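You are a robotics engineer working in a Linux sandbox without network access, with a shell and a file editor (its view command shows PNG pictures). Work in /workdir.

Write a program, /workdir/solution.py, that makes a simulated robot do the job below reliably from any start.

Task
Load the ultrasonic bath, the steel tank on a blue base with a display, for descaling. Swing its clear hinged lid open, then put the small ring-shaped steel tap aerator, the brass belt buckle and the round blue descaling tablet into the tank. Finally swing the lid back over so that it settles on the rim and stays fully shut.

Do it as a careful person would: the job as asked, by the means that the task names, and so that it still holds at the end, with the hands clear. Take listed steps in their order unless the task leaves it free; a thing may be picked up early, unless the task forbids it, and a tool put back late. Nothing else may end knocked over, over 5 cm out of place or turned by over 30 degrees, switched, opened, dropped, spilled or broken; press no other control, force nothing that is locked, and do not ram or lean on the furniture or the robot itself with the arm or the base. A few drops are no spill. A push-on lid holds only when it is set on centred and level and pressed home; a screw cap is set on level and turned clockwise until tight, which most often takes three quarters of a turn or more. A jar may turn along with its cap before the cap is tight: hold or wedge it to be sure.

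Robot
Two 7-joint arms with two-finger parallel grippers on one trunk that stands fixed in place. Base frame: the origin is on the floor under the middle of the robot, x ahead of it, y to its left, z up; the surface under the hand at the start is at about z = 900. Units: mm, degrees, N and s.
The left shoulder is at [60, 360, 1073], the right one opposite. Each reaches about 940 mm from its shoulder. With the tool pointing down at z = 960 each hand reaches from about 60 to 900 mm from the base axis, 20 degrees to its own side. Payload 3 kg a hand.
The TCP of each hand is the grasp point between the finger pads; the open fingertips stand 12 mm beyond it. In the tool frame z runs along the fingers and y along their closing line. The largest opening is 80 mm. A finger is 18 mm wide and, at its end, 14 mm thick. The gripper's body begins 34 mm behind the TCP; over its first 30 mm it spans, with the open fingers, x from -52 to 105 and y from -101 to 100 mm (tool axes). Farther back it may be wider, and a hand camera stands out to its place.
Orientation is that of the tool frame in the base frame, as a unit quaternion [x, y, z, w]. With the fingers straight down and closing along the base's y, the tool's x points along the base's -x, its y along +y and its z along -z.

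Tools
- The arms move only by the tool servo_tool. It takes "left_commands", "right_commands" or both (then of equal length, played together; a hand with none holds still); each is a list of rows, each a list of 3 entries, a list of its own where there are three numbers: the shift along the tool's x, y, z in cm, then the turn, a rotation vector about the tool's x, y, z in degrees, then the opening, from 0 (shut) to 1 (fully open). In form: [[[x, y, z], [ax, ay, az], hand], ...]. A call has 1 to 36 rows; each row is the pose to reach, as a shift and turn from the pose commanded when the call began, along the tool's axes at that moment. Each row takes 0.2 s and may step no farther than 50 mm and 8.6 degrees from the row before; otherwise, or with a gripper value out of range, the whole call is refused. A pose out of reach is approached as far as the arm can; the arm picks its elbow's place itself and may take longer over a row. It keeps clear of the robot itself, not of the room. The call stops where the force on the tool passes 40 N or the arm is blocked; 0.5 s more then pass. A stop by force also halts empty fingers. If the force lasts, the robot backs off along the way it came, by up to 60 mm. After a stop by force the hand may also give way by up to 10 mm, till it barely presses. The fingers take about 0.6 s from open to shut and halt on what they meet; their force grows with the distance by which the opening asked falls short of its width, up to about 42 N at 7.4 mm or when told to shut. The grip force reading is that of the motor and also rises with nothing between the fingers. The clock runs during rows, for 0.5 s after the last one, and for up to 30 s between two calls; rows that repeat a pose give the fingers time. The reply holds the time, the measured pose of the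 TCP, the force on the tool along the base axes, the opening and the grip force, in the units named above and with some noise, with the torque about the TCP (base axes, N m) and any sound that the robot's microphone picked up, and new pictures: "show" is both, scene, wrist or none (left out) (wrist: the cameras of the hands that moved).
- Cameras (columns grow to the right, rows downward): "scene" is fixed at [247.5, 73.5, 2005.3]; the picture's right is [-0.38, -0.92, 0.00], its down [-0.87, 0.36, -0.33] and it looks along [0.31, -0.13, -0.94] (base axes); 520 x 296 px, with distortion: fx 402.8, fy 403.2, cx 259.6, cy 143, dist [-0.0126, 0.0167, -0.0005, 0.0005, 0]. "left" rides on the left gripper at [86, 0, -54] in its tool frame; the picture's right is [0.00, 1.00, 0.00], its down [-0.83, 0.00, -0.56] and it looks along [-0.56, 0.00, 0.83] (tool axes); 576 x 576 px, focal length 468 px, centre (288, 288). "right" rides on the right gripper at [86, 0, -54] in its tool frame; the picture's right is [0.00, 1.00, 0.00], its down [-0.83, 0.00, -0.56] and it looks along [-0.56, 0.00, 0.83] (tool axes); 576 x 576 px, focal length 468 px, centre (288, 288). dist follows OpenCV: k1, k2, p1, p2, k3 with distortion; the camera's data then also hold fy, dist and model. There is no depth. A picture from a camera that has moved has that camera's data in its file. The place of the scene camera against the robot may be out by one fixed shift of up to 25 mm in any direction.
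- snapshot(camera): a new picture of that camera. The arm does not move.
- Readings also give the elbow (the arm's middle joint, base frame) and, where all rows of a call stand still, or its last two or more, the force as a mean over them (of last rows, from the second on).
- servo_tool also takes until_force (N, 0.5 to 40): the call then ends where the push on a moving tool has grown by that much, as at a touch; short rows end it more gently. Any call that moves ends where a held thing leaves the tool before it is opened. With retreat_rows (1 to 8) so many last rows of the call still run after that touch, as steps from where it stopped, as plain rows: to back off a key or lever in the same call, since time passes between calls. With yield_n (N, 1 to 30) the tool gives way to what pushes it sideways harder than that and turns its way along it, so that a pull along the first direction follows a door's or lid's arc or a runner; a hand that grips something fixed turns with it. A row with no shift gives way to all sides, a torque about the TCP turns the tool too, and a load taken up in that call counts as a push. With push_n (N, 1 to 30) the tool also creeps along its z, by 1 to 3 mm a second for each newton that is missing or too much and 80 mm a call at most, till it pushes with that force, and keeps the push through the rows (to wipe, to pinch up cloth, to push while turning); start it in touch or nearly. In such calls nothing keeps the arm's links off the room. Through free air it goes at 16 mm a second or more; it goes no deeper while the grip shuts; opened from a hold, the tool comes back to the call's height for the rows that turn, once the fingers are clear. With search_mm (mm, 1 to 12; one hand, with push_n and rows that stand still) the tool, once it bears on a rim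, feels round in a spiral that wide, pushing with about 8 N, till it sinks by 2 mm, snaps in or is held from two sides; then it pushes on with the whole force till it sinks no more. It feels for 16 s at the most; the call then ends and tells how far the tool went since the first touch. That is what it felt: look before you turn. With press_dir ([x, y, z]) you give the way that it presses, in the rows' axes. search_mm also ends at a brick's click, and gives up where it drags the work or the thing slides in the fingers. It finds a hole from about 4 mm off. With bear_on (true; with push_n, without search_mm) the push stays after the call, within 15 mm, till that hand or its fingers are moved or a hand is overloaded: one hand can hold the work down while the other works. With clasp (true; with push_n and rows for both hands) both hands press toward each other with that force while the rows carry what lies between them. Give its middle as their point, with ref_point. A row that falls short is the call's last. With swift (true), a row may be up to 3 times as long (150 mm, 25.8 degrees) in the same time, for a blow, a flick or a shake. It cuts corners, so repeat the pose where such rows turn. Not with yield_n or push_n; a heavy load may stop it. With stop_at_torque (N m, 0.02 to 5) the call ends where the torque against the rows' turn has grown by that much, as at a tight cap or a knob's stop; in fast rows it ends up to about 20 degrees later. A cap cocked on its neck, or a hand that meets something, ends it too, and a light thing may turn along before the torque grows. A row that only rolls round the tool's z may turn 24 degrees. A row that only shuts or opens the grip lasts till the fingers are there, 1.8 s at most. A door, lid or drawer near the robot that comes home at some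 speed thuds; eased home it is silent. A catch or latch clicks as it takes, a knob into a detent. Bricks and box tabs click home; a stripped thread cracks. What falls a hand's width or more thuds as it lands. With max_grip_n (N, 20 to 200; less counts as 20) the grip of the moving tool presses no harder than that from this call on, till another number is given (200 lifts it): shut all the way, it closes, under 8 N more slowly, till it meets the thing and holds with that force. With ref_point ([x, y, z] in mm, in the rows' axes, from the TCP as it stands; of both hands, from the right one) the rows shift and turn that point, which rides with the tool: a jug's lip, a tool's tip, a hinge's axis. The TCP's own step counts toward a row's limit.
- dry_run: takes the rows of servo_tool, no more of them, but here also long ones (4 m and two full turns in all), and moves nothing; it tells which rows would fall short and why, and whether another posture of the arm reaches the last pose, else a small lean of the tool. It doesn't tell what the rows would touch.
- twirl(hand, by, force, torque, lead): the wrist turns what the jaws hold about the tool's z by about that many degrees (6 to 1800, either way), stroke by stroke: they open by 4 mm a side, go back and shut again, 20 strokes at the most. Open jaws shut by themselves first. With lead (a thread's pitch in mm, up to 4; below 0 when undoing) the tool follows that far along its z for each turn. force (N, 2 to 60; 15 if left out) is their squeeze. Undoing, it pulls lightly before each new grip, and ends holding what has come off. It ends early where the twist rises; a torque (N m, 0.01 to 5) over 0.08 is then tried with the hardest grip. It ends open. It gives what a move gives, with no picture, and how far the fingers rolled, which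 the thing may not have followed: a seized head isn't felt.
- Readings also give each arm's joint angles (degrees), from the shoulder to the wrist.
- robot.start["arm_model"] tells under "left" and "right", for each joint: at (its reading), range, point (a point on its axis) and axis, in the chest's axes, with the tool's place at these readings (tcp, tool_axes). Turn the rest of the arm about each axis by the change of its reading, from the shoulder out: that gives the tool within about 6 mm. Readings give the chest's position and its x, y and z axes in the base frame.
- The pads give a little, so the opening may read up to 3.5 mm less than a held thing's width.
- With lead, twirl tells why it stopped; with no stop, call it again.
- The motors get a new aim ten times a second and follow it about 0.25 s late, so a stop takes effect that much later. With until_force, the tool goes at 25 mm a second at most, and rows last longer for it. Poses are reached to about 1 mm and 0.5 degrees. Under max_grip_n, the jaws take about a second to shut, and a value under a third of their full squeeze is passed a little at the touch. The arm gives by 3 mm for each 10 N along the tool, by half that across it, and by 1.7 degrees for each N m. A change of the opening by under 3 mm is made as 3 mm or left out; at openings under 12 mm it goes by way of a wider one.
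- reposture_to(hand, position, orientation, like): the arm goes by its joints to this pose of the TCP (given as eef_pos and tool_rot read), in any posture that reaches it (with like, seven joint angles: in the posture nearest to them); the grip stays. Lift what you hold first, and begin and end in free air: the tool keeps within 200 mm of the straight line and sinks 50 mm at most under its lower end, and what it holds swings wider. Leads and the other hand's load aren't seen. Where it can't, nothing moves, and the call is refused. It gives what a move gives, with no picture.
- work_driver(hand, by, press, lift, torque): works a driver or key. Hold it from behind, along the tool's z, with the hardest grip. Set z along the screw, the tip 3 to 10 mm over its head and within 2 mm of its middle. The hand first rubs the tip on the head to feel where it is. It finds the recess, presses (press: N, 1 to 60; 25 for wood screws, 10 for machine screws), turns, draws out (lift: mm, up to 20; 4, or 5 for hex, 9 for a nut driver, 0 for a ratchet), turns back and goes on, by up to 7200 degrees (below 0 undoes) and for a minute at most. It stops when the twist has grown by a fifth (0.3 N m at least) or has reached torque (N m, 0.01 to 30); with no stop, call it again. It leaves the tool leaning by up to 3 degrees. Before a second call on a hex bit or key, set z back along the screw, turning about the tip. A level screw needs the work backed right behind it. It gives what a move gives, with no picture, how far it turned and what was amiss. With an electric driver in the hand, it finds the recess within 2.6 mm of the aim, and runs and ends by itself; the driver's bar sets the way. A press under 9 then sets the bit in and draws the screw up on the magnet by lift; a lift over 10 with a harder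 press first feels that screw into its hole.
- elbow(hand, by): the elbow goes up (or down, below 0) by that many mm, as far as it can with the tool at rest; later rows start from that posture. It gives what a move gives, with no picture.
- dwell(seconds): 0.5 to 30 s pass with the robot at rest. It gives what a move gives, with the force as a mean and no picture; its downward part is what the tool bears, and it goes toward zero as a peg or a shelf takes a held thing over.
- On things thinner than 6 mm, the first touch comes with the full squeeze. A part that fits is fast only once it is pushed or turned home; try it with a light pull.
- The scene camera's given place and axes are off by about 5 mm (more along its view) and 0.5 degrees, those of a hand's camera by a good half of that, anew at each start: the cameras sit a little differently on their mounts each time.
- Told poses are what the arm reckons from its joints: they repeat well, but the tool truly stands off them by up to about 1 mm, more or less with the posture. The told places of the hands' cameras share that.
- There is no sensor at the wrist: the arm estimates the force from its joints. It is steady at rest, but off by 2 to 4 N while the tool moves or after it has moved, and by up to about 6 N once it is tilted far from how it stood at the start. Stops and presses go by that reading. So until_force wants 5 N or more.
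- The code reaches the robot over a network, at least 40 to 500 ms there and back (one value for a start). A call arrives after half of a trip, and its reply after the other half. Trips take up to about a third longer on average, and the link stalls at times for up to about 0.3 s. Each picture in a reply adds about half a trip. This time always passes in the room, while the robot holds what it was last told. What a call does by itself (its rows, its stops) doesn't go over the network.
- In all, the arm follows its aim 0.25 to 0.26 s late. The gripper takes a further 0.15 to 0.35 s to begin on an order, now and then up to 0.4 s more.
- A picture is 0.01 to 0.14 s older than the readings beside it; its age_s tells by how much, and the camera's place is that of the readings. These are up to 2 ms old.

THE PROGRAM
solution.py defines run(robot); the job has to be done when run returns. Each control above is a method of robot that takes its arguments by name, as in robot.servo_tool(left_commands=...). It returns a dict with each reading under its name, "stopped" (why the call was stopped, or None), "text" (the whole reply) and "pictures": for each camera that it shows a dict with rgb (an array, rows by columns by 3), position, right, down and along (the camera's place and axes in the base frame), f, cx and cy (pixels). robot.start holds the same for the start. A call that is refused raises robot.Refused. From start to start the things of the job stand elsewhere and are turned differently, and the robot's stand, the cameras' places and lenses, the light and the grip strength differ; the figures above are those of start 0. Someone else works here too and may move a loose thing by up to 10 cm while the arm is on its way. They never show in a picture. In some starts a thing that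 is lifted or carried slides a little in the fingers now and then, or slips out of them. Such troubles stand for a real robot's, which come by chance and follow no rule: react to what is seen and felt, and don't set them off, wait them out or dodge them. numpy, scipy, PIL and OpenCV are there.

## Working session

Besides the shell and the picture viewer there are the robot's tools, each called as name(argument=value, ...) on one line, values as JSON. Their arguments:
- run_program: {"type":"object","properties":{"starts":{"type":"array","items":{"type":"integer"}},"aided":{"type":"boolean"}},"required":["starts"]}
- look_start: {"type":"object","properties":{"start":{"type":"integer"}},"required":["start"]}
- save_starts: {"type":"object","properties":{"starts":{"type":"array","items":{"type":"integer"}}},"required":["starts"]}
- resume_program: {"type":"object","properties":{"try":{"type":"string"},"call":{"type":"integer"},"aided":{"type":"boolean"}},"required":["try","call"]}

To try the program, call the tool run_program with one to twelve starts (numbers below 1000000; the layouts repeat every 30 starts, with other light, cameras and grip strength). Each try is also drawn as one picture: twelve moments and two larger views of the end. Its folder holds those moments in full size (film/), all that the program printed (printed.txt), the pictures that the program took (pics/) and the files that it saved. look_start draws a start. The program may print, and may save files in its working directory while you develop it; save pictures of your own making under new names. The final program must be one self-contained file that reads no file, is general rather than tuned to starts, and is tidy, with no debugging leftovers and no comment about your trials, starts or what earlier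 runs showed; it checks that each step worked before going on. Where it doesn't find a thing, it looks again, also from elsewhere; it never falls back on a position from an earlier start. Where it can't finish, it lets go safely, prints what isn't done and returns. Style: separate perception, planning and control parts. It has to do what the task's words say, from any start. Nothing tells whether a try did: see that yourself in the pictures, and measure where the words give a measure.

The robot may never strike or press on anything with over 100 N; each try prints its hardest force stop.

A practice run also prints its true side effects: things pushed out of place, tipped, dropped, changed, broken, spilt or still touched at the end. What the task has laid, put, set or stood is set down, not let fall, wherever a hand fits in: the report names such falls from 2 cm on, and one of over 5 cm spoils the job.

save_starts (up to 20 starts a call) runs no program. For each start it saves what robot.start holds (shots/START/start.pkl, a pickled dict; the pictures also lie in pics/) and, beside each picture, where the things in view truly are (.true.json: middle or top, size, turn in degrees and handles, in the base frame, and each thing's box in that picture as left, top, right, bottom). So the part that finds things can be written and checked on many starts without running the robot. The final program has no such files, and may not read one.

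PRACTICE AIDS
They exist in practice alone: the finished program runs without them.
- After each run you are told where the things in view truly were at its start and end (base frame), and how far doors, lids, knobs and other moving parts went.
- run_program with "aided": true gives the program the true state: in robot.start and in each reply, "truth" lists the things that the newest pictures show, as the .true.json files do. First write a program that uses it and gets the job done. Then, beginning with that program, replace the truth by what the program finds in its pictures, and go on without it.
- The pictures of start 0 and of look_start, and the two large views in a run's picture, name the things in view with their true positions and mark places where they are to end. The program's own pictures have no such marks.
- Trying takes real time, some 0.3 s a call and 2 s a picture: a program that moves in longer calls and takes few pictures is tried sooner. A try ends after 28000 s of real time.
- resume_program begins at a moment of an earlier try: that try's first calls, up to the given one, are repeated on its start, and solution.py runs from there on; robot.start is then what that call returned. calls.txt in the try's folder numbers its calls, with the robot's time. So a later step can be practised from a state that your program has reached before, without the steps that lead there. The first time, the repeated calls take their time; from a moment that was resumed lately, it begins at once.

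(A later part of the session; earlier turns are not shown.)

View /workdir/view/sheet0.jpg

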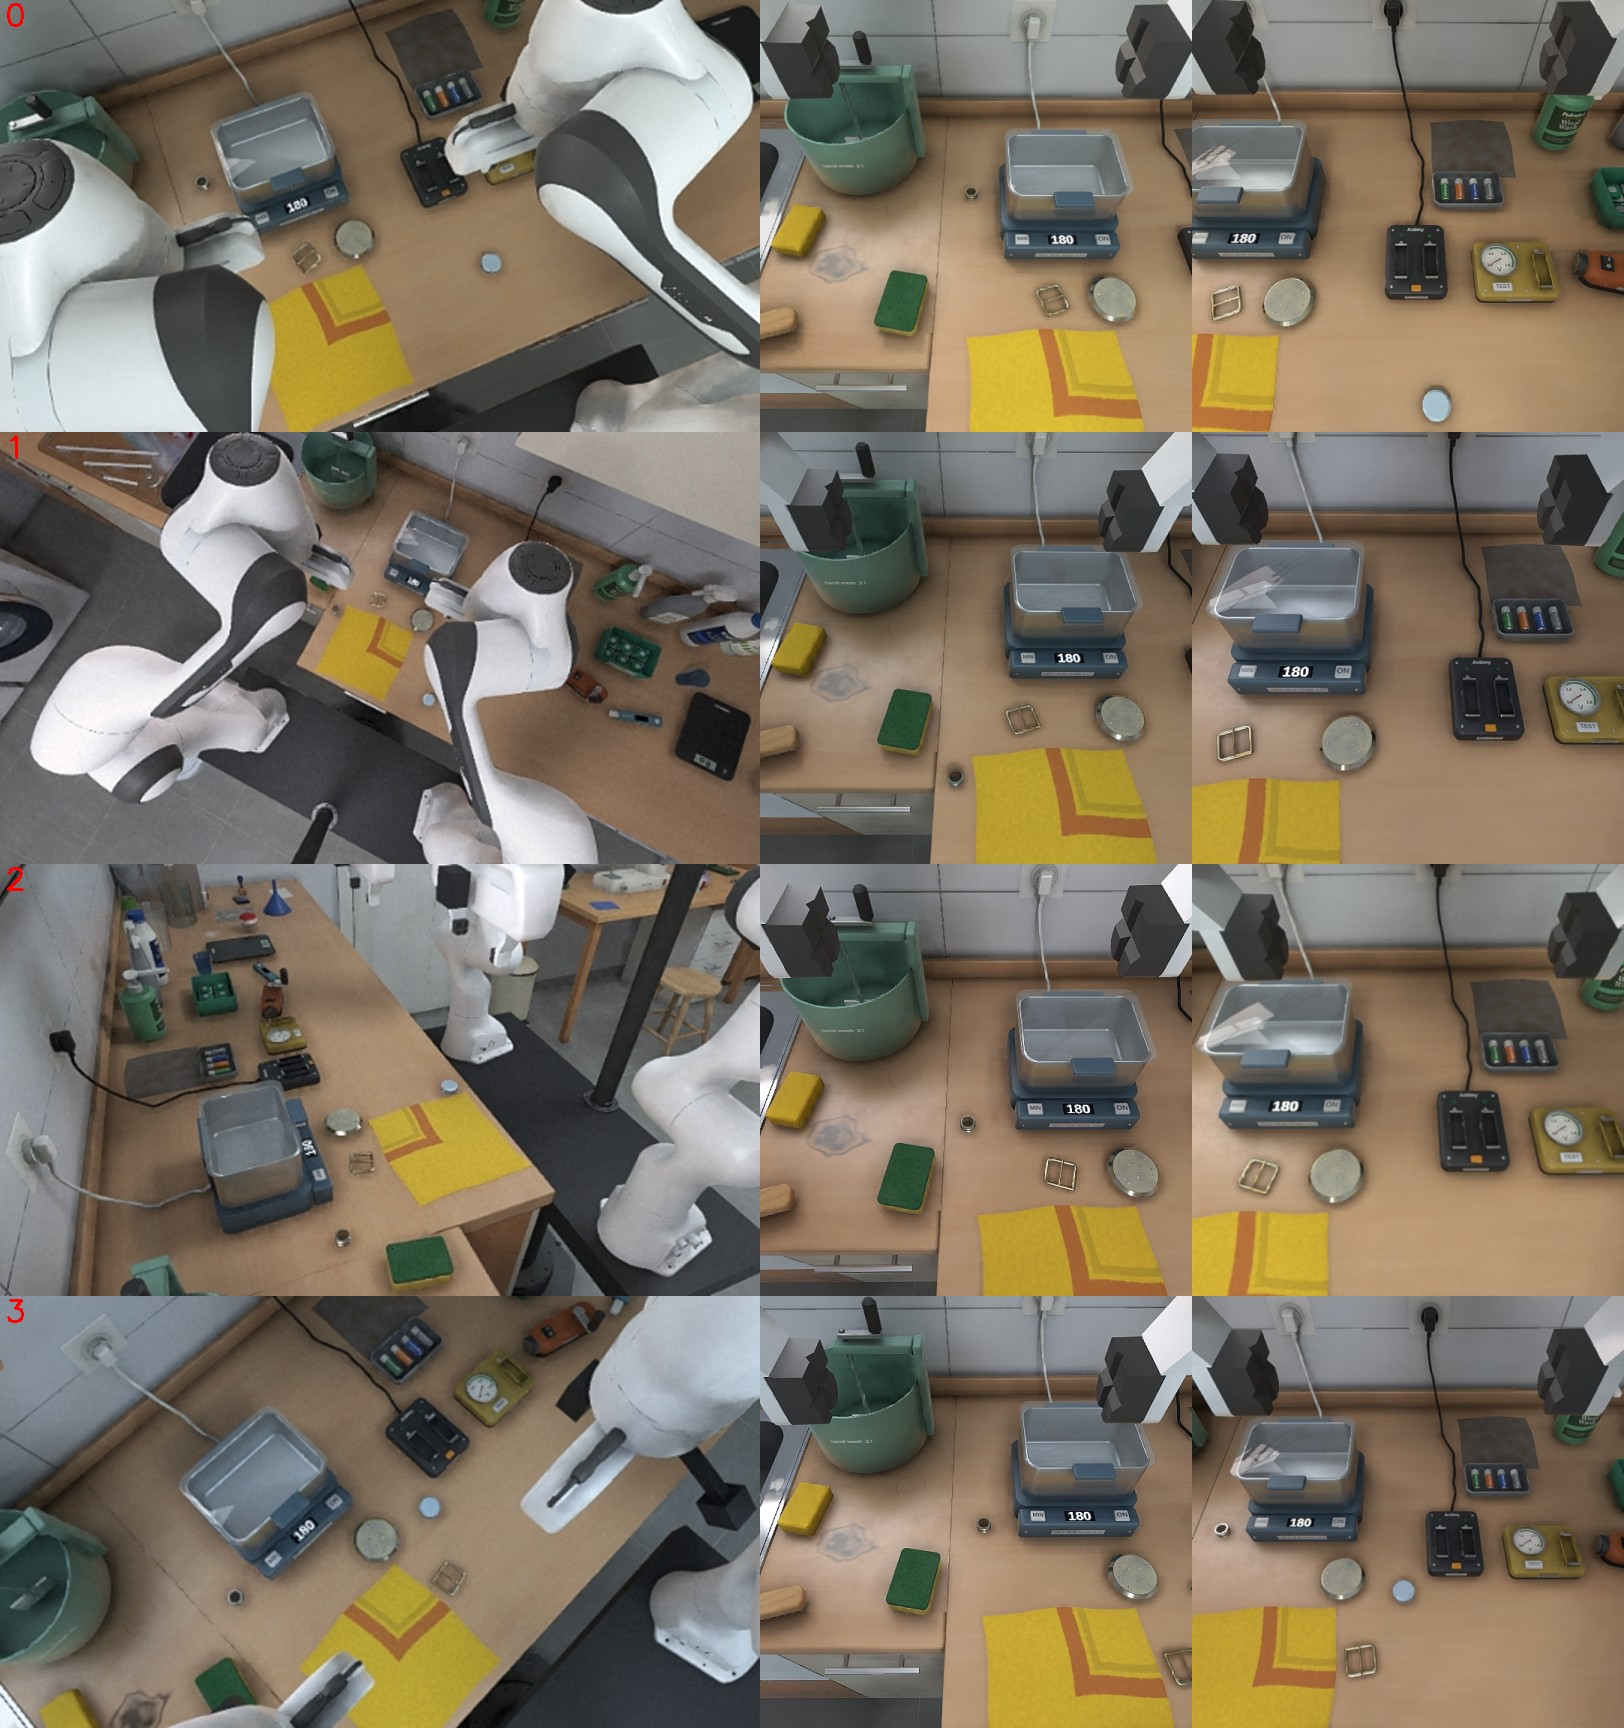

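View /workdir/view/sheet1.jpg

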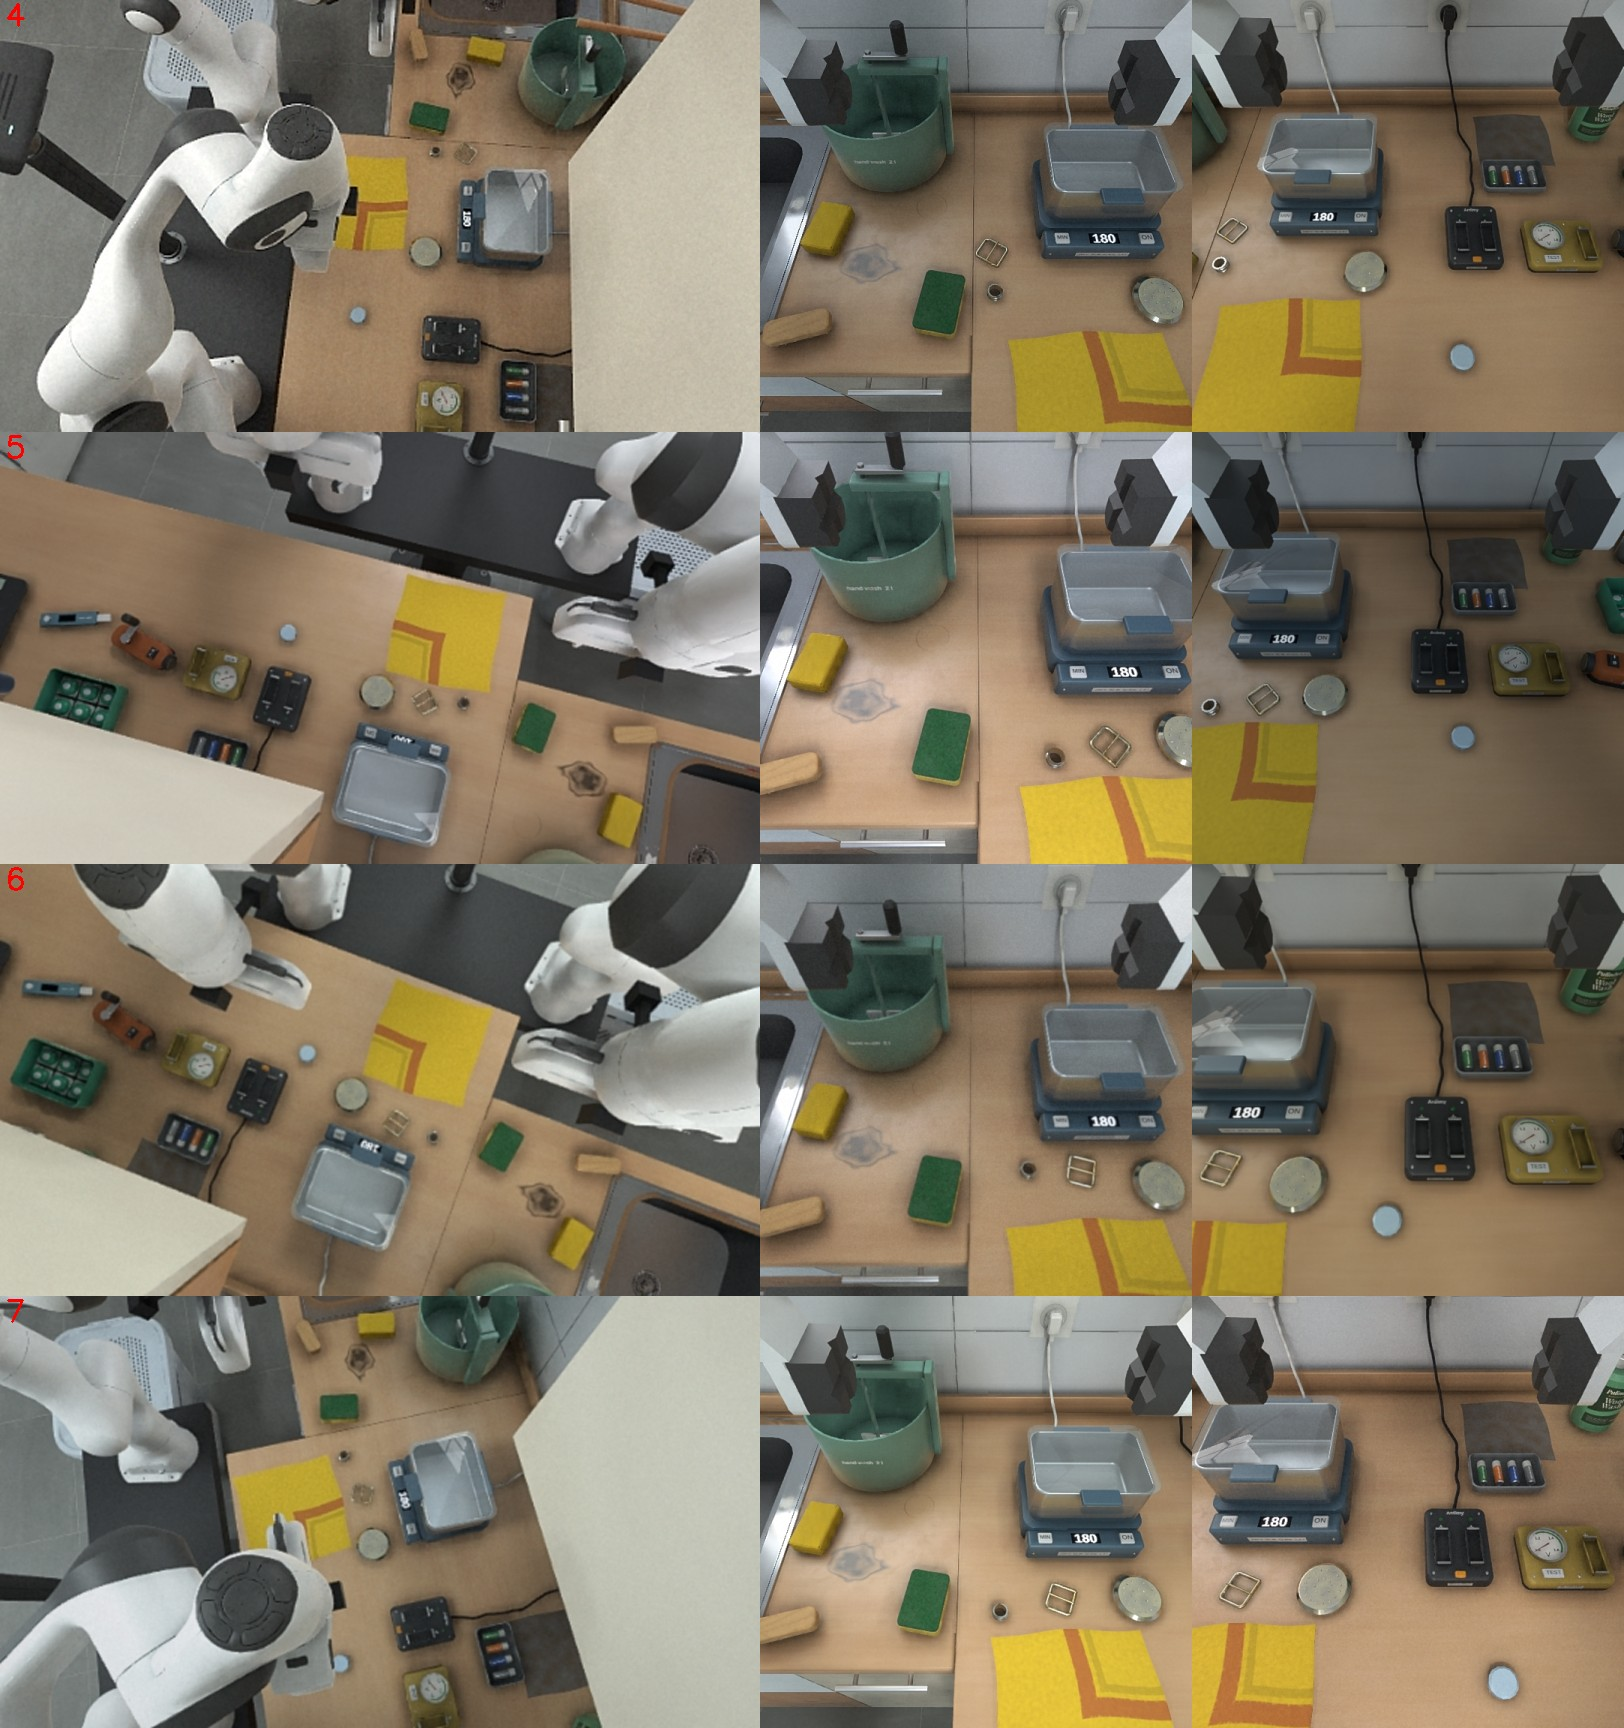

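View /workdir/view/sheet3.jpg

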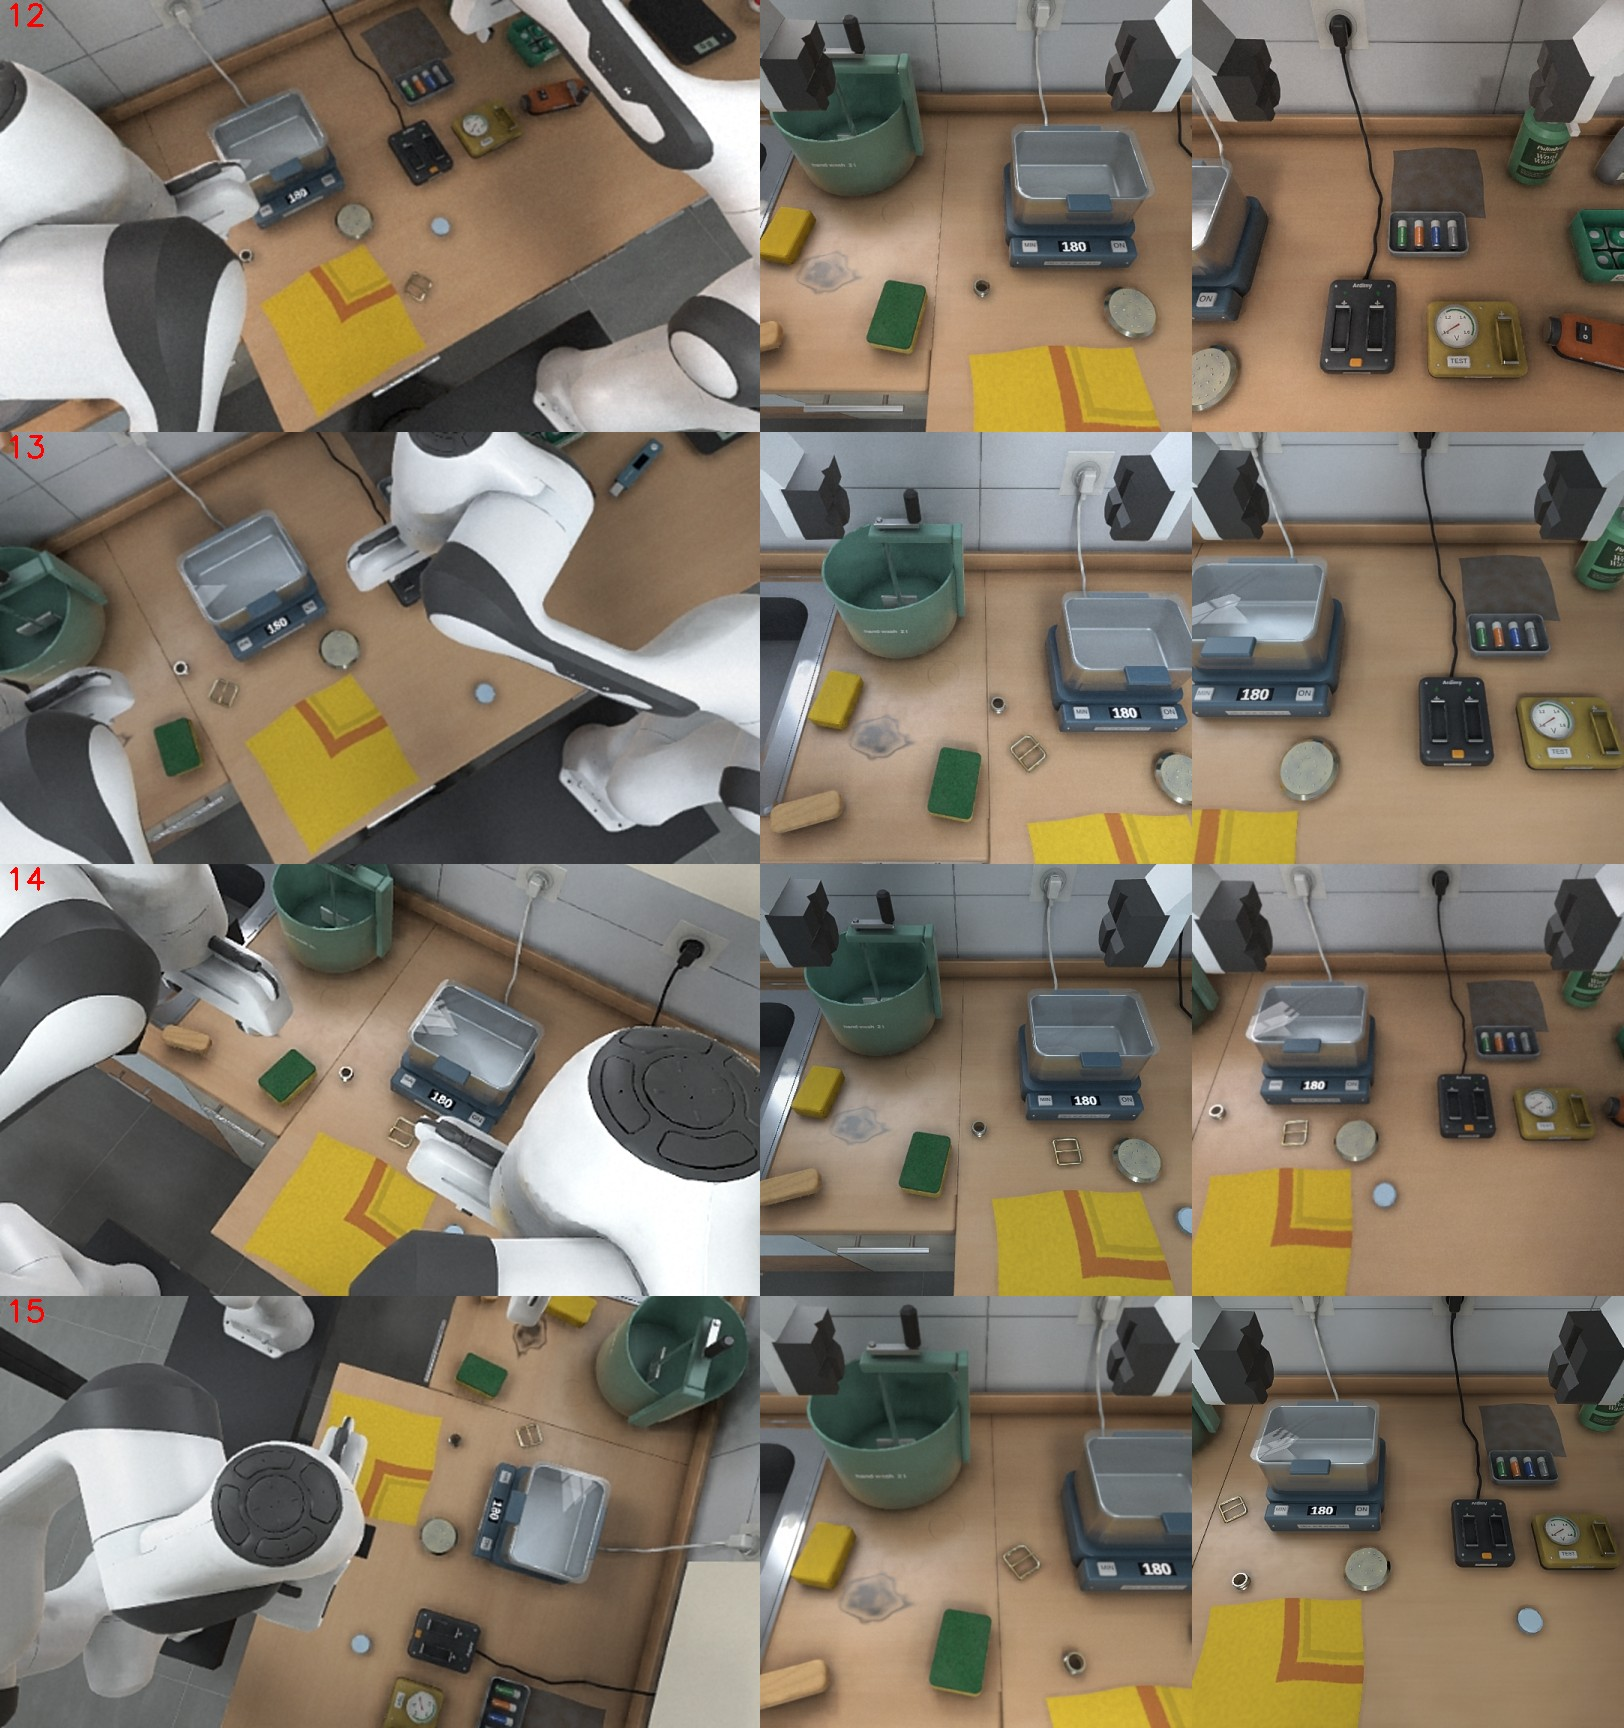

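```bash
cd /workdir; cat > dev/lib.py <<'E'
import numpy as np, json, math
from scipy.spatial.transform import Rotation as Rot
np.set_printoptions(precision=1, suppress=True, linewidth=200)
DOWN = np.diag([-1.0, 1.0, -1.0])
def rot(axis, deg):
    return Rot.from_euler(axis, deg, degrees=True).as_matrix()
def ori(yaw=0, tilt=0, roll=0, spin=0):
    return rot('z', yaw) @ rot('y', -tilt) @ rot('x', roll) @ rot('z', spin) @ DOWN
class Bot:
    def __init__(s, robot):
        s.r = robot; s.last = robot.start; s.open = {h: min(1.0, robot.start[h+'_gripper_width']/79.5) for h in ('left', 'right')}
    def pose(s, h):
        return np.array(s.last[h+'_eef_pos'], float), Rot.from_quat(s.last[h+'_tool_rot']).as_matrix()
    def rows(s, h, way, step=40, turn=7.5, grip=None):
        p0, R0 = s.pose(h); p, R = p0, R0; out = []
        g = s.open[h] if grip is None else grip
        for q, Q in way:
            q = np.asarray(q, float)
            w = Rot.from_matrix(R.T @ Q).as_rotvec()
            n = max(1, math.ceil(max(np.linalg.norm(q-p)/step, np.degrees(np.linalg.norm(w))/turn)))
            for k in range(1, n+1):
                pk = p+(q-p)*k/n; Rk = R @ Rot.from_rotvec(w*k/n).as_matrix()
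                out.append((pk, Rk))
            p, R = q, Q
        return out
    def rel(s, h, poses, g):
        p0, R0 = s.pose(h)
        return [[(R0.T@(p-p0)/10).tolist(), np.degrees(Rot.from_matrix(R0.T@R).as_rotvec()).tolist(), float(g)] for p, R in poses]
    def move(s, h, way, step=40, turn=7.5, grip=None, hold=0, say=True, **kw):
        poses = s.rows(h, way, step, turn); poses += [poses[-1]]*hold
        if grip is not None: s.open[h] = grip
        while poses:
            part, poses = poses[:36], poses[36:]
            k = dict(kw)
            if poses: k.pop('show', None)
            s.last = s.r.servo_tool(**{h+'_commands': s.rel(h, part, s.open[h])}, **k)
            if s.last['stopped']: break
        if say: s.say(h, way[-1])
        return s.last
    def say(s, h, goal=None):
        p, R = s.pose(h); L = s.last
        e = '' if goal is None else f"err {p-np.asarray(goal[0])} {np.degrees(Rot.from_matrix(R.T@goal[1]).magnitude()):.1f}"
        extra = [l for l in L['text'].split('\n') if not l.startswith(('left_', 'right_', 'chest', 'time_s'))]
        print(f"t{L['time_s']} {h} {p} {e} F{L[h+'_contact_force']} M{L[h+'_moment']} w{L[h+'_gripper_width']} g{L[h+'_finger_force']} q{L[h+'_joint angles']} stop={L['stopped']} {extra}")
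    def truth(s, name):
        t = s.last.get('truth') or s.r.start['truth']
        if isinstance(t, dict): t = t['things']
        return next((x for x in t if x['name'] == name), None)
def cam_at(target, dist, R):
    along = R @ np.array([-0.562, 0, 0.827])
    return np.asarray(target, float)-dist*along-R@np.array([86, 0, -54.]), R
E
cat > dev/e1.py <<'E'
def run(robot):
    b = Bot(robot)
    print(robot.start.keys()); print(robot.start['truth'])
    c = np.array([750, 80, 1000.])
    b.move('right', [([400, -330, 1300], ori())])
    r = b.move('left', [cam_at([700, 80, 1000], 330, ori(0, 0))], show='both')
    print(r['text'])
    b.move('left', [cam_at([680, 80, 1020], 260, ori(0, -20))], show='wrist')
    b.move('left', [cam_at([680, 80, 1020], 230, ori(0, 15))], show='wrist')
    b.move('left', [cam_at([680, 80, 1020], 260, ori(0, 35))], show='wrist')
    b.move('left', [cam_at([700, 80, 1020], 300, ori(-50, 20))], show='wrist')
    b.move('left', [cam_at([700, 80, 1030], 300, ori(-80, 25))], show='wrist')
    b.move('left', [([500, 250, 1200], ori())])
    b.move('left', [([561, 100, 990], ori())], show='wrist')
    b.move('left', [([561, 100, 940], ori())], show='wrist')
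    b.move('left', [([561, 100, 1100], ori())])
    b.move('left', [([520, 150, 1150], ori())], grip=0.0, hold=3, show='wrist')
    b.move('right', [cam_at([500, 150, 1190], 400, ori(90, 45))], show='wrist')
    b.move('left', [([520, 150, 1150], ori(-90))], show='wrist')
    robot.snapshot(camera='right')
    d = robot.dry_run(left_commands=b.rel('left', [([800, -20, 1006], ori()), ([919, -20, 1206], ori(0, 45))], 1))
    print(d)
E
cat dev/lib.py dev/e1.py > solution.py
```

```text
(no output)
```

run_program(starts=[0], aided=true)

```text
start 0: the program ran to its end; ended at 29 s after 16 calls; force stops 0; side effects: none; picture: runs/002_start0/film.png
truly, at the start (base frame, mm): ultrasonic bath lid middle [745.0, 80.0, 1041.0], turned to -0.0 degrees (shut 0.0, open 105.0); tap aerator middle [782.0, 240.0, 908.0], turned 102.0 degrees; ultrasonic bath top [750.0, 80.0, 954.0], turned -90.0 degrees; brass belt buckle middle [561.0, 100.0, 904.0], turned -70.0 degrees; descaling tablet middle [415.0, -225.0, 908.0], turned 170.0 degrees
truly, at the end (base frame, mm): ultrasonic bath lid middle [745.0, 80.0, 1041.0], turned to -0.0 degrees (shut 0.0, open 105.0); ultrasonic bath top [750.0, 80.0, 954.0], turned -90.0 degrees; brass belt buckle middle [561.0, 100.0, 904.0], turned -70.0 degrees; descaling tablet middle [415.0, -225.0, 908.0], turned 170.0 degrees; ultrasonic bath time button middle [652.0, 150.0, 946.0], slid to -0.0 (shut 0.0, open 3.0); ultrasonic bath start button middle [652.0, 10.0, 946.0], slid to -0.0 (shut 0.0, open 3.0); yellow duster middle [387.0, 119.0, 901.0], its own corners [[256.0, 235.0, 901.0], [268.0, -4.0, 901.0], [510.0, 6.0, 901.0], [498.0, 245.0, 901.0]], 100% lying open; shower rose middle [560.0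, 0.0, 908.0], turned -50.0 degrees; sponge middle [550.0, 350.0, 916.0]; ultrasonic bath middle [733.0, 80.0, 968.0], turned -90.0 degrees; battery charger middle [630.0, -200.0, 918.0], turned -90.0 degrees; left top drawer middle [466.0, 50.0, 742.0], slid to 0.0 (shut 0.0, open 380.0); battery tester middle [610.0, -360.0, 919.0], turned -90.0 degrees
truly, parts that move: ultrasonic bath lid turns from 0 (shut) to 105 (open) degrees: -0 at the start, -0 to -0 on the way, -0 at the end; battery tester button slides from 0 (shut) to 3 (open) mm: -0 at the start, -0 to -0 on the way, -0 at the end; battery charger refresh button slides from 0 (shut) to 3 (open) mm: -0 at the start, -0 to -0 on the way, -0 at the end; wind-up torch switch switch turns from 0 (shut) to 20 (open) degrees: -0 at the start, -0 to -0 on the way, -0 at the end; ultrasonic bath start button slides from 0 (shut) to 3 (open) mm: -0 at the start, -0 to -0 on the way, -0 at the end; ultrasonic bath time button slides from 0 (shut) to 3 (open) mm: -0 at the start, -0 to -0 on the way, -0 at the end; wind-up torch crank turns from 0 (shut) to 360 (open) degrees: 0 at the start, 0 to 0 on the way, 0 at the end; left top drawer slides from 0 (shut) to 380 (open) mm: 0 at the start, 0 to 0 on the way, 0 at the end
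and would fall short': 'row 1, 2 (row 1: the arm is stretched; short by 45.0 mm and 11.0 degrees; no clear posture reaches the last pose from here)', 'truth': [{'name': 'ultrasonic bath lid', 'centre': [745.0, 80.0, 1041.0], 'handles': [[660.0, 80.0, 1042.0]], 'moves': 'turns', 'axis': [0.0, 1.0, 0.0], 'pivot': [826.0, 80.0, 1046.0], 'now': -0.0, 'shut_open': [0.0, 105.0]}, {'name': 'brass belt buckle', 'centre': [561.0, 100.0, 904.0], 'size': [50.0, 53.0, 11.0], 'yaw': -70.0, 'tilt': 0, 'foot_top_z': [899.0, 909.0]}, {'name': 'descaling tablet', 'centre': [415.0, -225.0, 908.0], 'size': [38.0, 37.0, 16.0], 'yaw': 170.0, 'tilt': 0, 'foot_top_z': [900.0, 916.0]}, {'name': 'ultrasonic bath time button', 'centre': [652.0, 150.0, 946.0], 'handles': [[652.0, 150.0, 949.0]], 'moves': 'slides', 'axis': [0.0, 0.0, -1.0], 'now': -0.0, 'shut_open': [0.0, 3.0]}, {'name': 'ultrasonic bath start button', 'centre': [652.0, 10.0, 946.0], 'handles': [[652.0, 10.0, 949.0]], 'moves': 'slides', 'axis': [0.0, 0.0, -1.0], 'now': -0.0, 'shut_open': [0.0, 3.0]}, {'name': 'yellow duster', 'centre': [387.0, 119.0, 901.0], 'corners': [[510.0, 6.0, 901.0], [498.0, 245.0, 901.0], [256.0, 235.0, 901.0], [268.0, -4.0, 901.0]], 'top_z': 901.0, 'own_corners': [[256.0, 235.0, 901.0], [268.0, -4.0, 901.0], [510.0, 6.0, 901.0], [498.0, 245.0, 901.0]], 'lies_open': 1.0}, {'name': 'shower rose', 'centre': [560.0, 0.0, 908.0], 'size': [80.0, 80.0, 16.0], 'yaw': -50.0, 'tilt': 0, 'foot_top_z': [900.0, 916.0]}, {'name': 'sponge', 'centre': [550.0, 350.0, 916.0], 'corners': [[599.0, 372.0, 903.0], [511.0, 387.0, 903.0], [501.0, 328.0, 917.0], [589.0, 313.0, 929.0]], 'top_z': 932.0}, {'name': 'ultrasonic bath', 'centre': [733.0, 80.0, 968.0], 'size': [210.0, 195.0, 136.0], 'yaw': -90.0, 'tilt': 0, 'foot_top_z':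 [900.0, 1036.0]}, {'name': 'battery charger', 'centre': [630.0, -200.0, 918.0], 'size': [100.0, 130.0, 36.0], 'yaw': -90.0, 'tilt': 0, 'foot_top_z': [900.0, 936.0]}, {'name': 'battery tester button', 'centre': [576.0, -334.0, 927.0], 'handles': [[576.0, -334.0, 930.0]], 'moves': 'slides', 'axis': [0.0, 0.0, -1.0], 'now': -0.0, 'shut_open': [0.0, 3.0]}, {'name': 'left top drawer', 'centre': [466.0, 50.0, 742.0], 'handles': [[242.0, 50.0, 788.0]], 'moves': 'slides', 'axis': [-1.0, 0.0, 0.0], 'now': 0.0, 'shut_open': [0.0, 380.0]}, {'name': 'battery tester', 'centre': [610.0, -360.0, 919.0], 'size': [130.0, 100.0, 38.0], 'yaw': -90.0, 'tilt': 0, 'foot_top_z': [900.0, 938.0]}], 'pictures': {}}
```

```bash
cd /workdir; ls runs/002_start0 runs/002_start0/*/; cut -c1-420 runs/002_start0/printed.txt; cat runs/002_start0/calls.txt | cut -c1-200
```

```text
runs/002_start0:
calls.txt
film
film.png
pics
printed.txt
solution.py

runs/002_start0/film/:
00_0s.png
01_0s.png
02_4s.png
03_4s.png
04_11s.png
05_11s.png
06_18s.png
07_18s.png
08_25s.png
09_25s.png
10_29s.png
11_29s.png

runs/002_start0/pics/:
000_left.json
000_left.png
000_right.json
000_right.png
000_scene.json
000_scene.png
002_left.json
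002_left.png
002_scene.json
002_scene.png
003_left.json
003_left.png
004_left.json
004_left.png
005_left.json
005_left.png
006_left.json
006_left.png
008_left.json
008_left.png
010_left.json
010_left.png
012_left.json
012_left.png
014_left.json
014_left.png
015_right.json
015_right.png
017_left.json
017_left.png
018_right.json
018_right.png
dict_keys(['stopped', 'text', 'time_s', 'left_eef_pos', 'left_tool_rot', 'left_contact_force', 'left_moment', 'left_gripper_width', 'left_finger_force', 'left_joint angles', 'left_elbow', 'right_eef_pos', 'right_tool_rot', 'right_contact_force', 'right_moment', 'right_gripper_width', 'right_finger_force', 'right_joint angles', 'right_elbow', 'chest position', 'chest axes', 'truth', 'pictures', 'arm_model'])
[{'name': 'ultrasonic bath lid', 'centre': [745.0, 80.0, 1041.0], 'handles': [[660.0, 80.0, 1042.0]], 'moves': 'turns', 'axis': [0.0, 1.0, 0.0], 'pivot': [826.0, 80.0, 1046.0], 'now': -0.0, 'shut_open': [0.0, 105.0]}, {'name': 'tap aerator', 'centre': [782.0, 240.0, 908.0], 'size': [24.0, 24.0, 16.0], 'yaw': 102.0, 'tilt': 0, 'foot_top_z': [900.0, 916.0]}, {'name': 'ultrasonic bath', 'top': [750.0, 80.0, 954.0], 'siz
t1.6 right [ 399.6 -329.7 1299.9] err [-0.4  0.3 -0.1] 0.2 F[-2.1, 0.0, -0.1] M[0.03, -0.28, 0.0] w79.9 g0.0 q[7.0, -35.9, -1.3, 118.8, -0.6, 97.1, 5.8] stop=None ["right joints allow a turn about the tool's z of: [220.0, -320.0]"]
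t4.0 left [ 600.2   79.6 1218.2] err [-0.3 -0.4 -0.7] 0.2 F[-0.3, -1.2, -1.3] M[0.17, 0.09, 0.06] w79.9 g0.0 q[10.9, 9.6, 18.5, 85.1, -3.1, 85.9, 29.3] stop=None ["left joints allow a turn about the tool's z of: [240.0, -90.0]"]
time_s: 4.0
left_eef_pos: [600.2, 79.6, 1218.2]
left_tool_rot: [0.0, 1.0, 0.001, -0.001]
left_contact_force: [-0.3, -1.2, -1.3]
left_moment: [0.17, 0.09, 0.06]
left_gripper_width: 79.9
left_finger_force: 0.0
left_joint angles: [10.9, 9.6, 18.5, 85.1, -3.1, 85.9, 29.3]
left_elbow: [183.1, 310.0, 1372.1]
right_eef_pos: [400.2, -330.0, 1299.7]
right_tool_rot: [0.0, 1.0, 0.0, 0.0]
right_contact_force: [-1.1, -0.8, 0.2]
right_moment: [-0.06, -0.16, -0.05]
right_gripper_width: 79.9
right_finger_force: 0.0
right_joint angles: [7.0, -35.7, -1.2, 118.7, -0.7, 97.1, 5.9]
right_elbow: [-57.1, -375.9, 1378.1]
left joints allow a turn about the tool's z of: [240.0, -90.0]
chest position: [0.3, -0.0, 1073.0]
chest axes: [[1.0, -0.0001, -0.0002], [0.0001, 1.0, 0.0001], [0.0002, -0.0001, 1.0]]
t5.5 left [ 662.    80.2 1198.4] err [-16.6   0.2   6.5] 4.3 F[-0.2, -0.3, 0.3] M[0.18, 0.1, 0.01] w79.9 g0.0 q[16.3, 44.1, 17.1, 32.5, -4.4, 118.3, 28.4] stop=None ['left hand out of reach, approached as far as the arm can: row 3 (row 3: the arm is stretched; short by 17.0 mm and 4.0 degrees)', "left joints allow a turn about the tool's z of: [240.0, -90.0]"]
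t7.4 left [ 603.5   80.  1139.6] err [ 0.5  0.  -0.8] 0.4 F[-0.8, -1.7, 0.3] M[0.27, 0.03, 0.02] w79.9 g0.1 q[7.8, 1.9, 21.5, 110.0, -9.8, 55.8, 34.0] stop=None ["left joints allow a turn about the tool's z of: [240.0, -80.0]"]
t8.6 left [ 538.    80.1 1116.9] err [-0.4  0.1 -0.5] 0.4 F[-0.4, -0.9, -0.5] M[0.13, -0.06, -0.04] w79.9 g0.0 q[6.8, -13.8, 24.7, 136.1, -25.8, 28.5, 52.2] stop=None ["left joints allow a turn about the tool's z of: [270.0, -130.0]"]
t10.8 left [ 607.4  190.3 1174.9] err [-0.  -0.   0.8] 0.3 F[-0.1, -2.1, -0.6] M[0.31, 0.03, 0.05] w79.9 g0.1 q[20.3, -7.4, -5.5, 116.7, 12.7, 55.0, -41.3] stop=None ["left joints allow a turn about the tool's z of: [170.0, -160.0]"]
t12.5 left [ 672.8  234.6 1171.2] err [0.  0.1 0.2] 0.1 F[-1.8, -2.3, 1.1] M[0.22, -0.08, 0.1] w79.9 g0.1 q[15.8, 7.0, -11.5, 98.5, 27.2, 70.1, -83.9] stop=None ["left joints allow a turn about the tool's z of: [120.0, -200.0]"]
t15.5 left [ 499.4  250.  1200.3] err [-0.6  0.   0.3] 0.3 F[1.0, 0.3, -1.8] M[0.02, 0.19, -0.01] w79.9 g0.1 q[13.0, -19.6, 0.9, 120.5, 0.3, 79.0, 13.9] stop=None ["left joints allow a turn about the tool's z of: [230.0, -110.0]"]
t17.5 left [561.   98.8 990.7] err [ 0.  -1.2  0.7] 0.2 F[-1.5, -0.2, -0.6] M[0.06, -0.02, 0.0] w79.9 g0.1 q[18.5, 8.3, 9.3, 120.7, -1.7, 51.3, 28.8] stop=None ["left joints allow a turn about the tool's z of: [240.0, -90.0]"]
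t18.6 left [560.9  99.7 939. ] err [-0.1 -0.3 -1. ] 0.1 F[-0.4, -1.5, -0.2] M[0.31, 0.12, 0.07] w79.9 g0.0 q[18.6, 12.8, 9.0, 123.1, -2.7, 44.4, 29.3] stop=None ["left joints allow a turn about the tool's z of: [270.0, -90.0]"]
t20.2 left [ 560.   101.3 1100.5] err [-1.   1.3  0.5] 0.4 F[0.4, -2.1, -0.7] M[0.38, 0.12, 0.09] w79.9 g0.0 q[18.0, 1.2, 9.5, 112.7, -0.3, 65.8, 27.5] stop=None ["left joints allow a turn about the tool's z of: [230.0, -90.0]"]
t22.0 left [ 520.8  149.7 1149.7] err [ 0.8 -0.3 -0.3] 0.2 F[-0.2, -1.5, -2.2] M[0.24, 0.06, -0.01] w0.0 g21.6 q[16.4, -9.8, 7.6, 118.0, 1.4, 71.8, 23.3] stop=None ["left joints allow a turn about the tool's z of: [230.0, -90.0]"]
t25.4 right [ 499.9 -143.6 1288. ] err [-0.1  0.3  0.4] 0.1 F[-0.3, -2.2, -1.6] M[0.47, -0.09, -0.14] w79.9 g0.1 q[42.4, -23.3, -25.0, 118.8, 35.0, 70.3, -80.7] stop=None ["right joints allow a turn about the tool's z of: [200.0, -190.0]"]
t28.5 left [ 520.8  150.  1150.3] err [0.8 0.  0.3] 0.3 F[-0.7, -2.5, -0.5] M[0.34, 0.0, -0.02] w0.0 g21.0 q[22.2, -9.6, 2.2, 117.7, 0.4, 72.1, -66.0] stop=None ["left joints allow a turn about the tool's z of: [140.0, -180.0]"]
{'stopped': None, 'text': 'left hand would fall short: row 1, 2 (row 1: the arm is stretched; short by 45.0 mm and 11.0 degrees; no clear posture reaches the last pose from here)', 'left hand would fall short': 'row 1, 2 (row 1: the arm is stretched; short by 45.0 mm and 11.0 degrees; no clear posture reaches the last pose from here)', 'truth': [{'name': 'ultrasonic bath lid', 'centre': [745.0, 80.0, 1041.0], 'handle
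1 1.6 s servo_tool
2 4.0 s servo_tool
3 5.5 s servo_tool
4 7.4 s servo_tool
5 8.6 s servo_tool
6 10.8 s servo_tool
7 12.5 s servo_tool
8 15.5 s servo_tool
9 17.5 s servo_tool
10 18.6 s servo_tool
11 20.2 s servo_tool
12 22.0 s servo_tool
13 25.4 s servo_tool
14 28.5 s servo_tool
15 28.6 s snapshot
16 28.7 s dry_run
```

View /workdir/runs/002_start0/film.png

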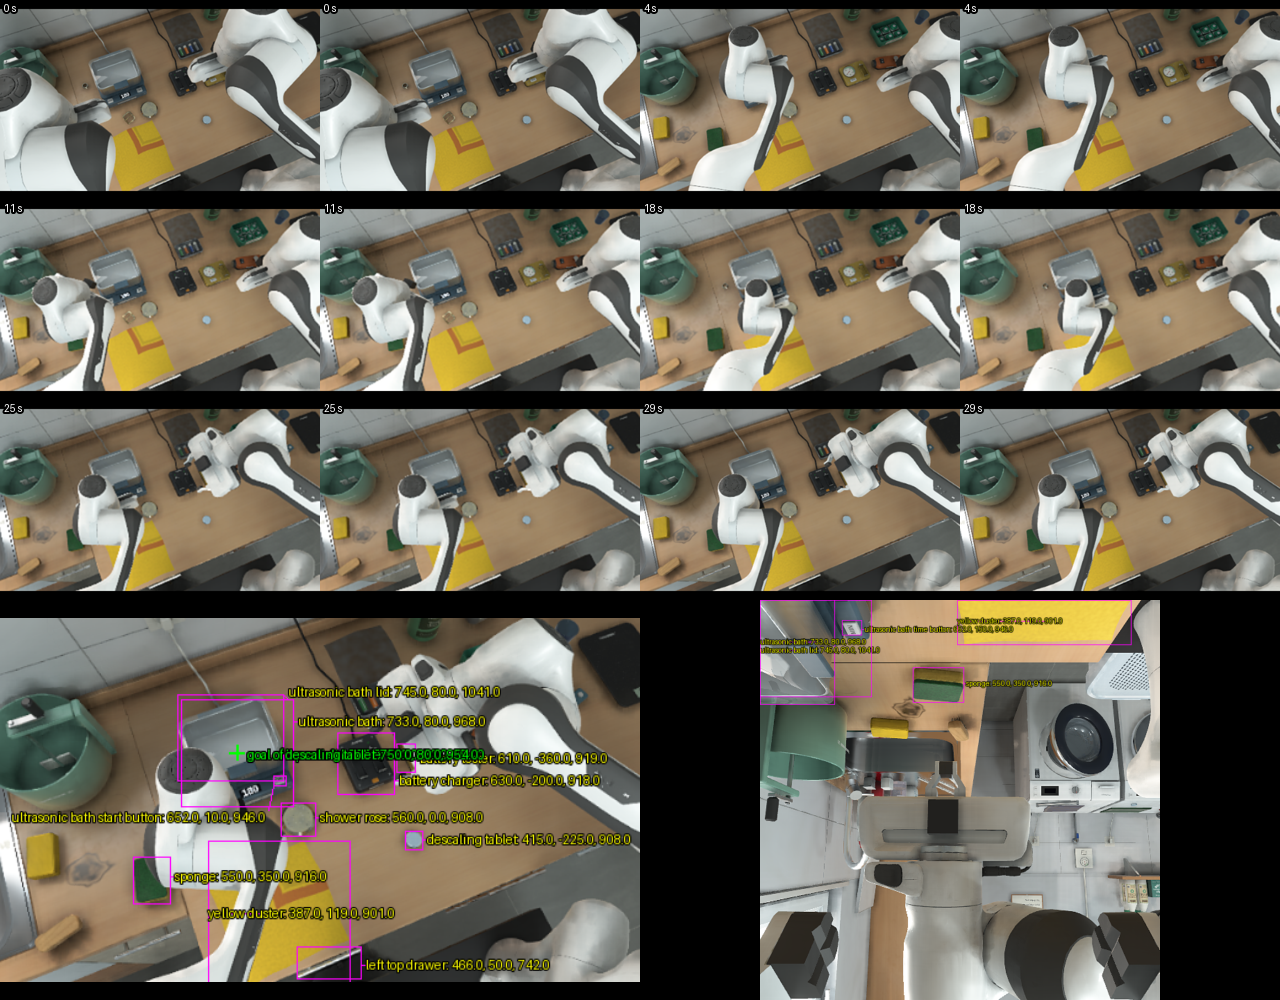

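```bash
cd /workdir; cat > dev/mont.py <<'E'
import sys, cv2, numpy as np
# mont.py out cols size files...
out, cols, size = sys.argv[1], int(sys.argv[2]), int(sys.argv[3])
ims=[]
for f in sys.argv[4:]:
    im=cv2.imread(f)
    if 'scene' not in f and 'film' not in f and 'view/' not in f: im=im[::-1,::-1].copy()
    s=size/im.shape[1]; im=cv2.resize(im,None,fx=s,fy=s,interpolation=cv2.INTER_AREA if s<1 else cv2.INTER_CUBIC)
    cv2.putText(im,f.split('/')[-1][:-4]+' '+(f.split('/')[1] if f.count('/')>1 else ''),(3,14),0,0.45,(0,0,255),1)
    ims.append(im)
H=max(i.shape[0] for i in ims)
ims=[np.pad(i,((0,H-i.shape[0]),(0,size-i.shape[1]),(0,0))) for i in ims]
while len(ims)%cols: ims.append(np.zeros_like(ims[0]))
cv2.imwrite(out,np.vstack([np.hstack(ims[i:i+cols]) for i in range(0,len(ims),cols)]),[1,92])
E
P=runs/002_start0/pics; python3 dev/mont.py view/m.jpg 3 576 $P/002_left.png $P/003_left.png $P/004_left.png $P/005_left.png $P/006_left.png $P/008_left.png; python3 dev/mont.py view/m2.jpg 3 576 $P/010_left.png $P/012_left.png $P/014_left.png $P/015_right.png $P/017_left.png $P/018_right.png
```

```text
(no output)
```

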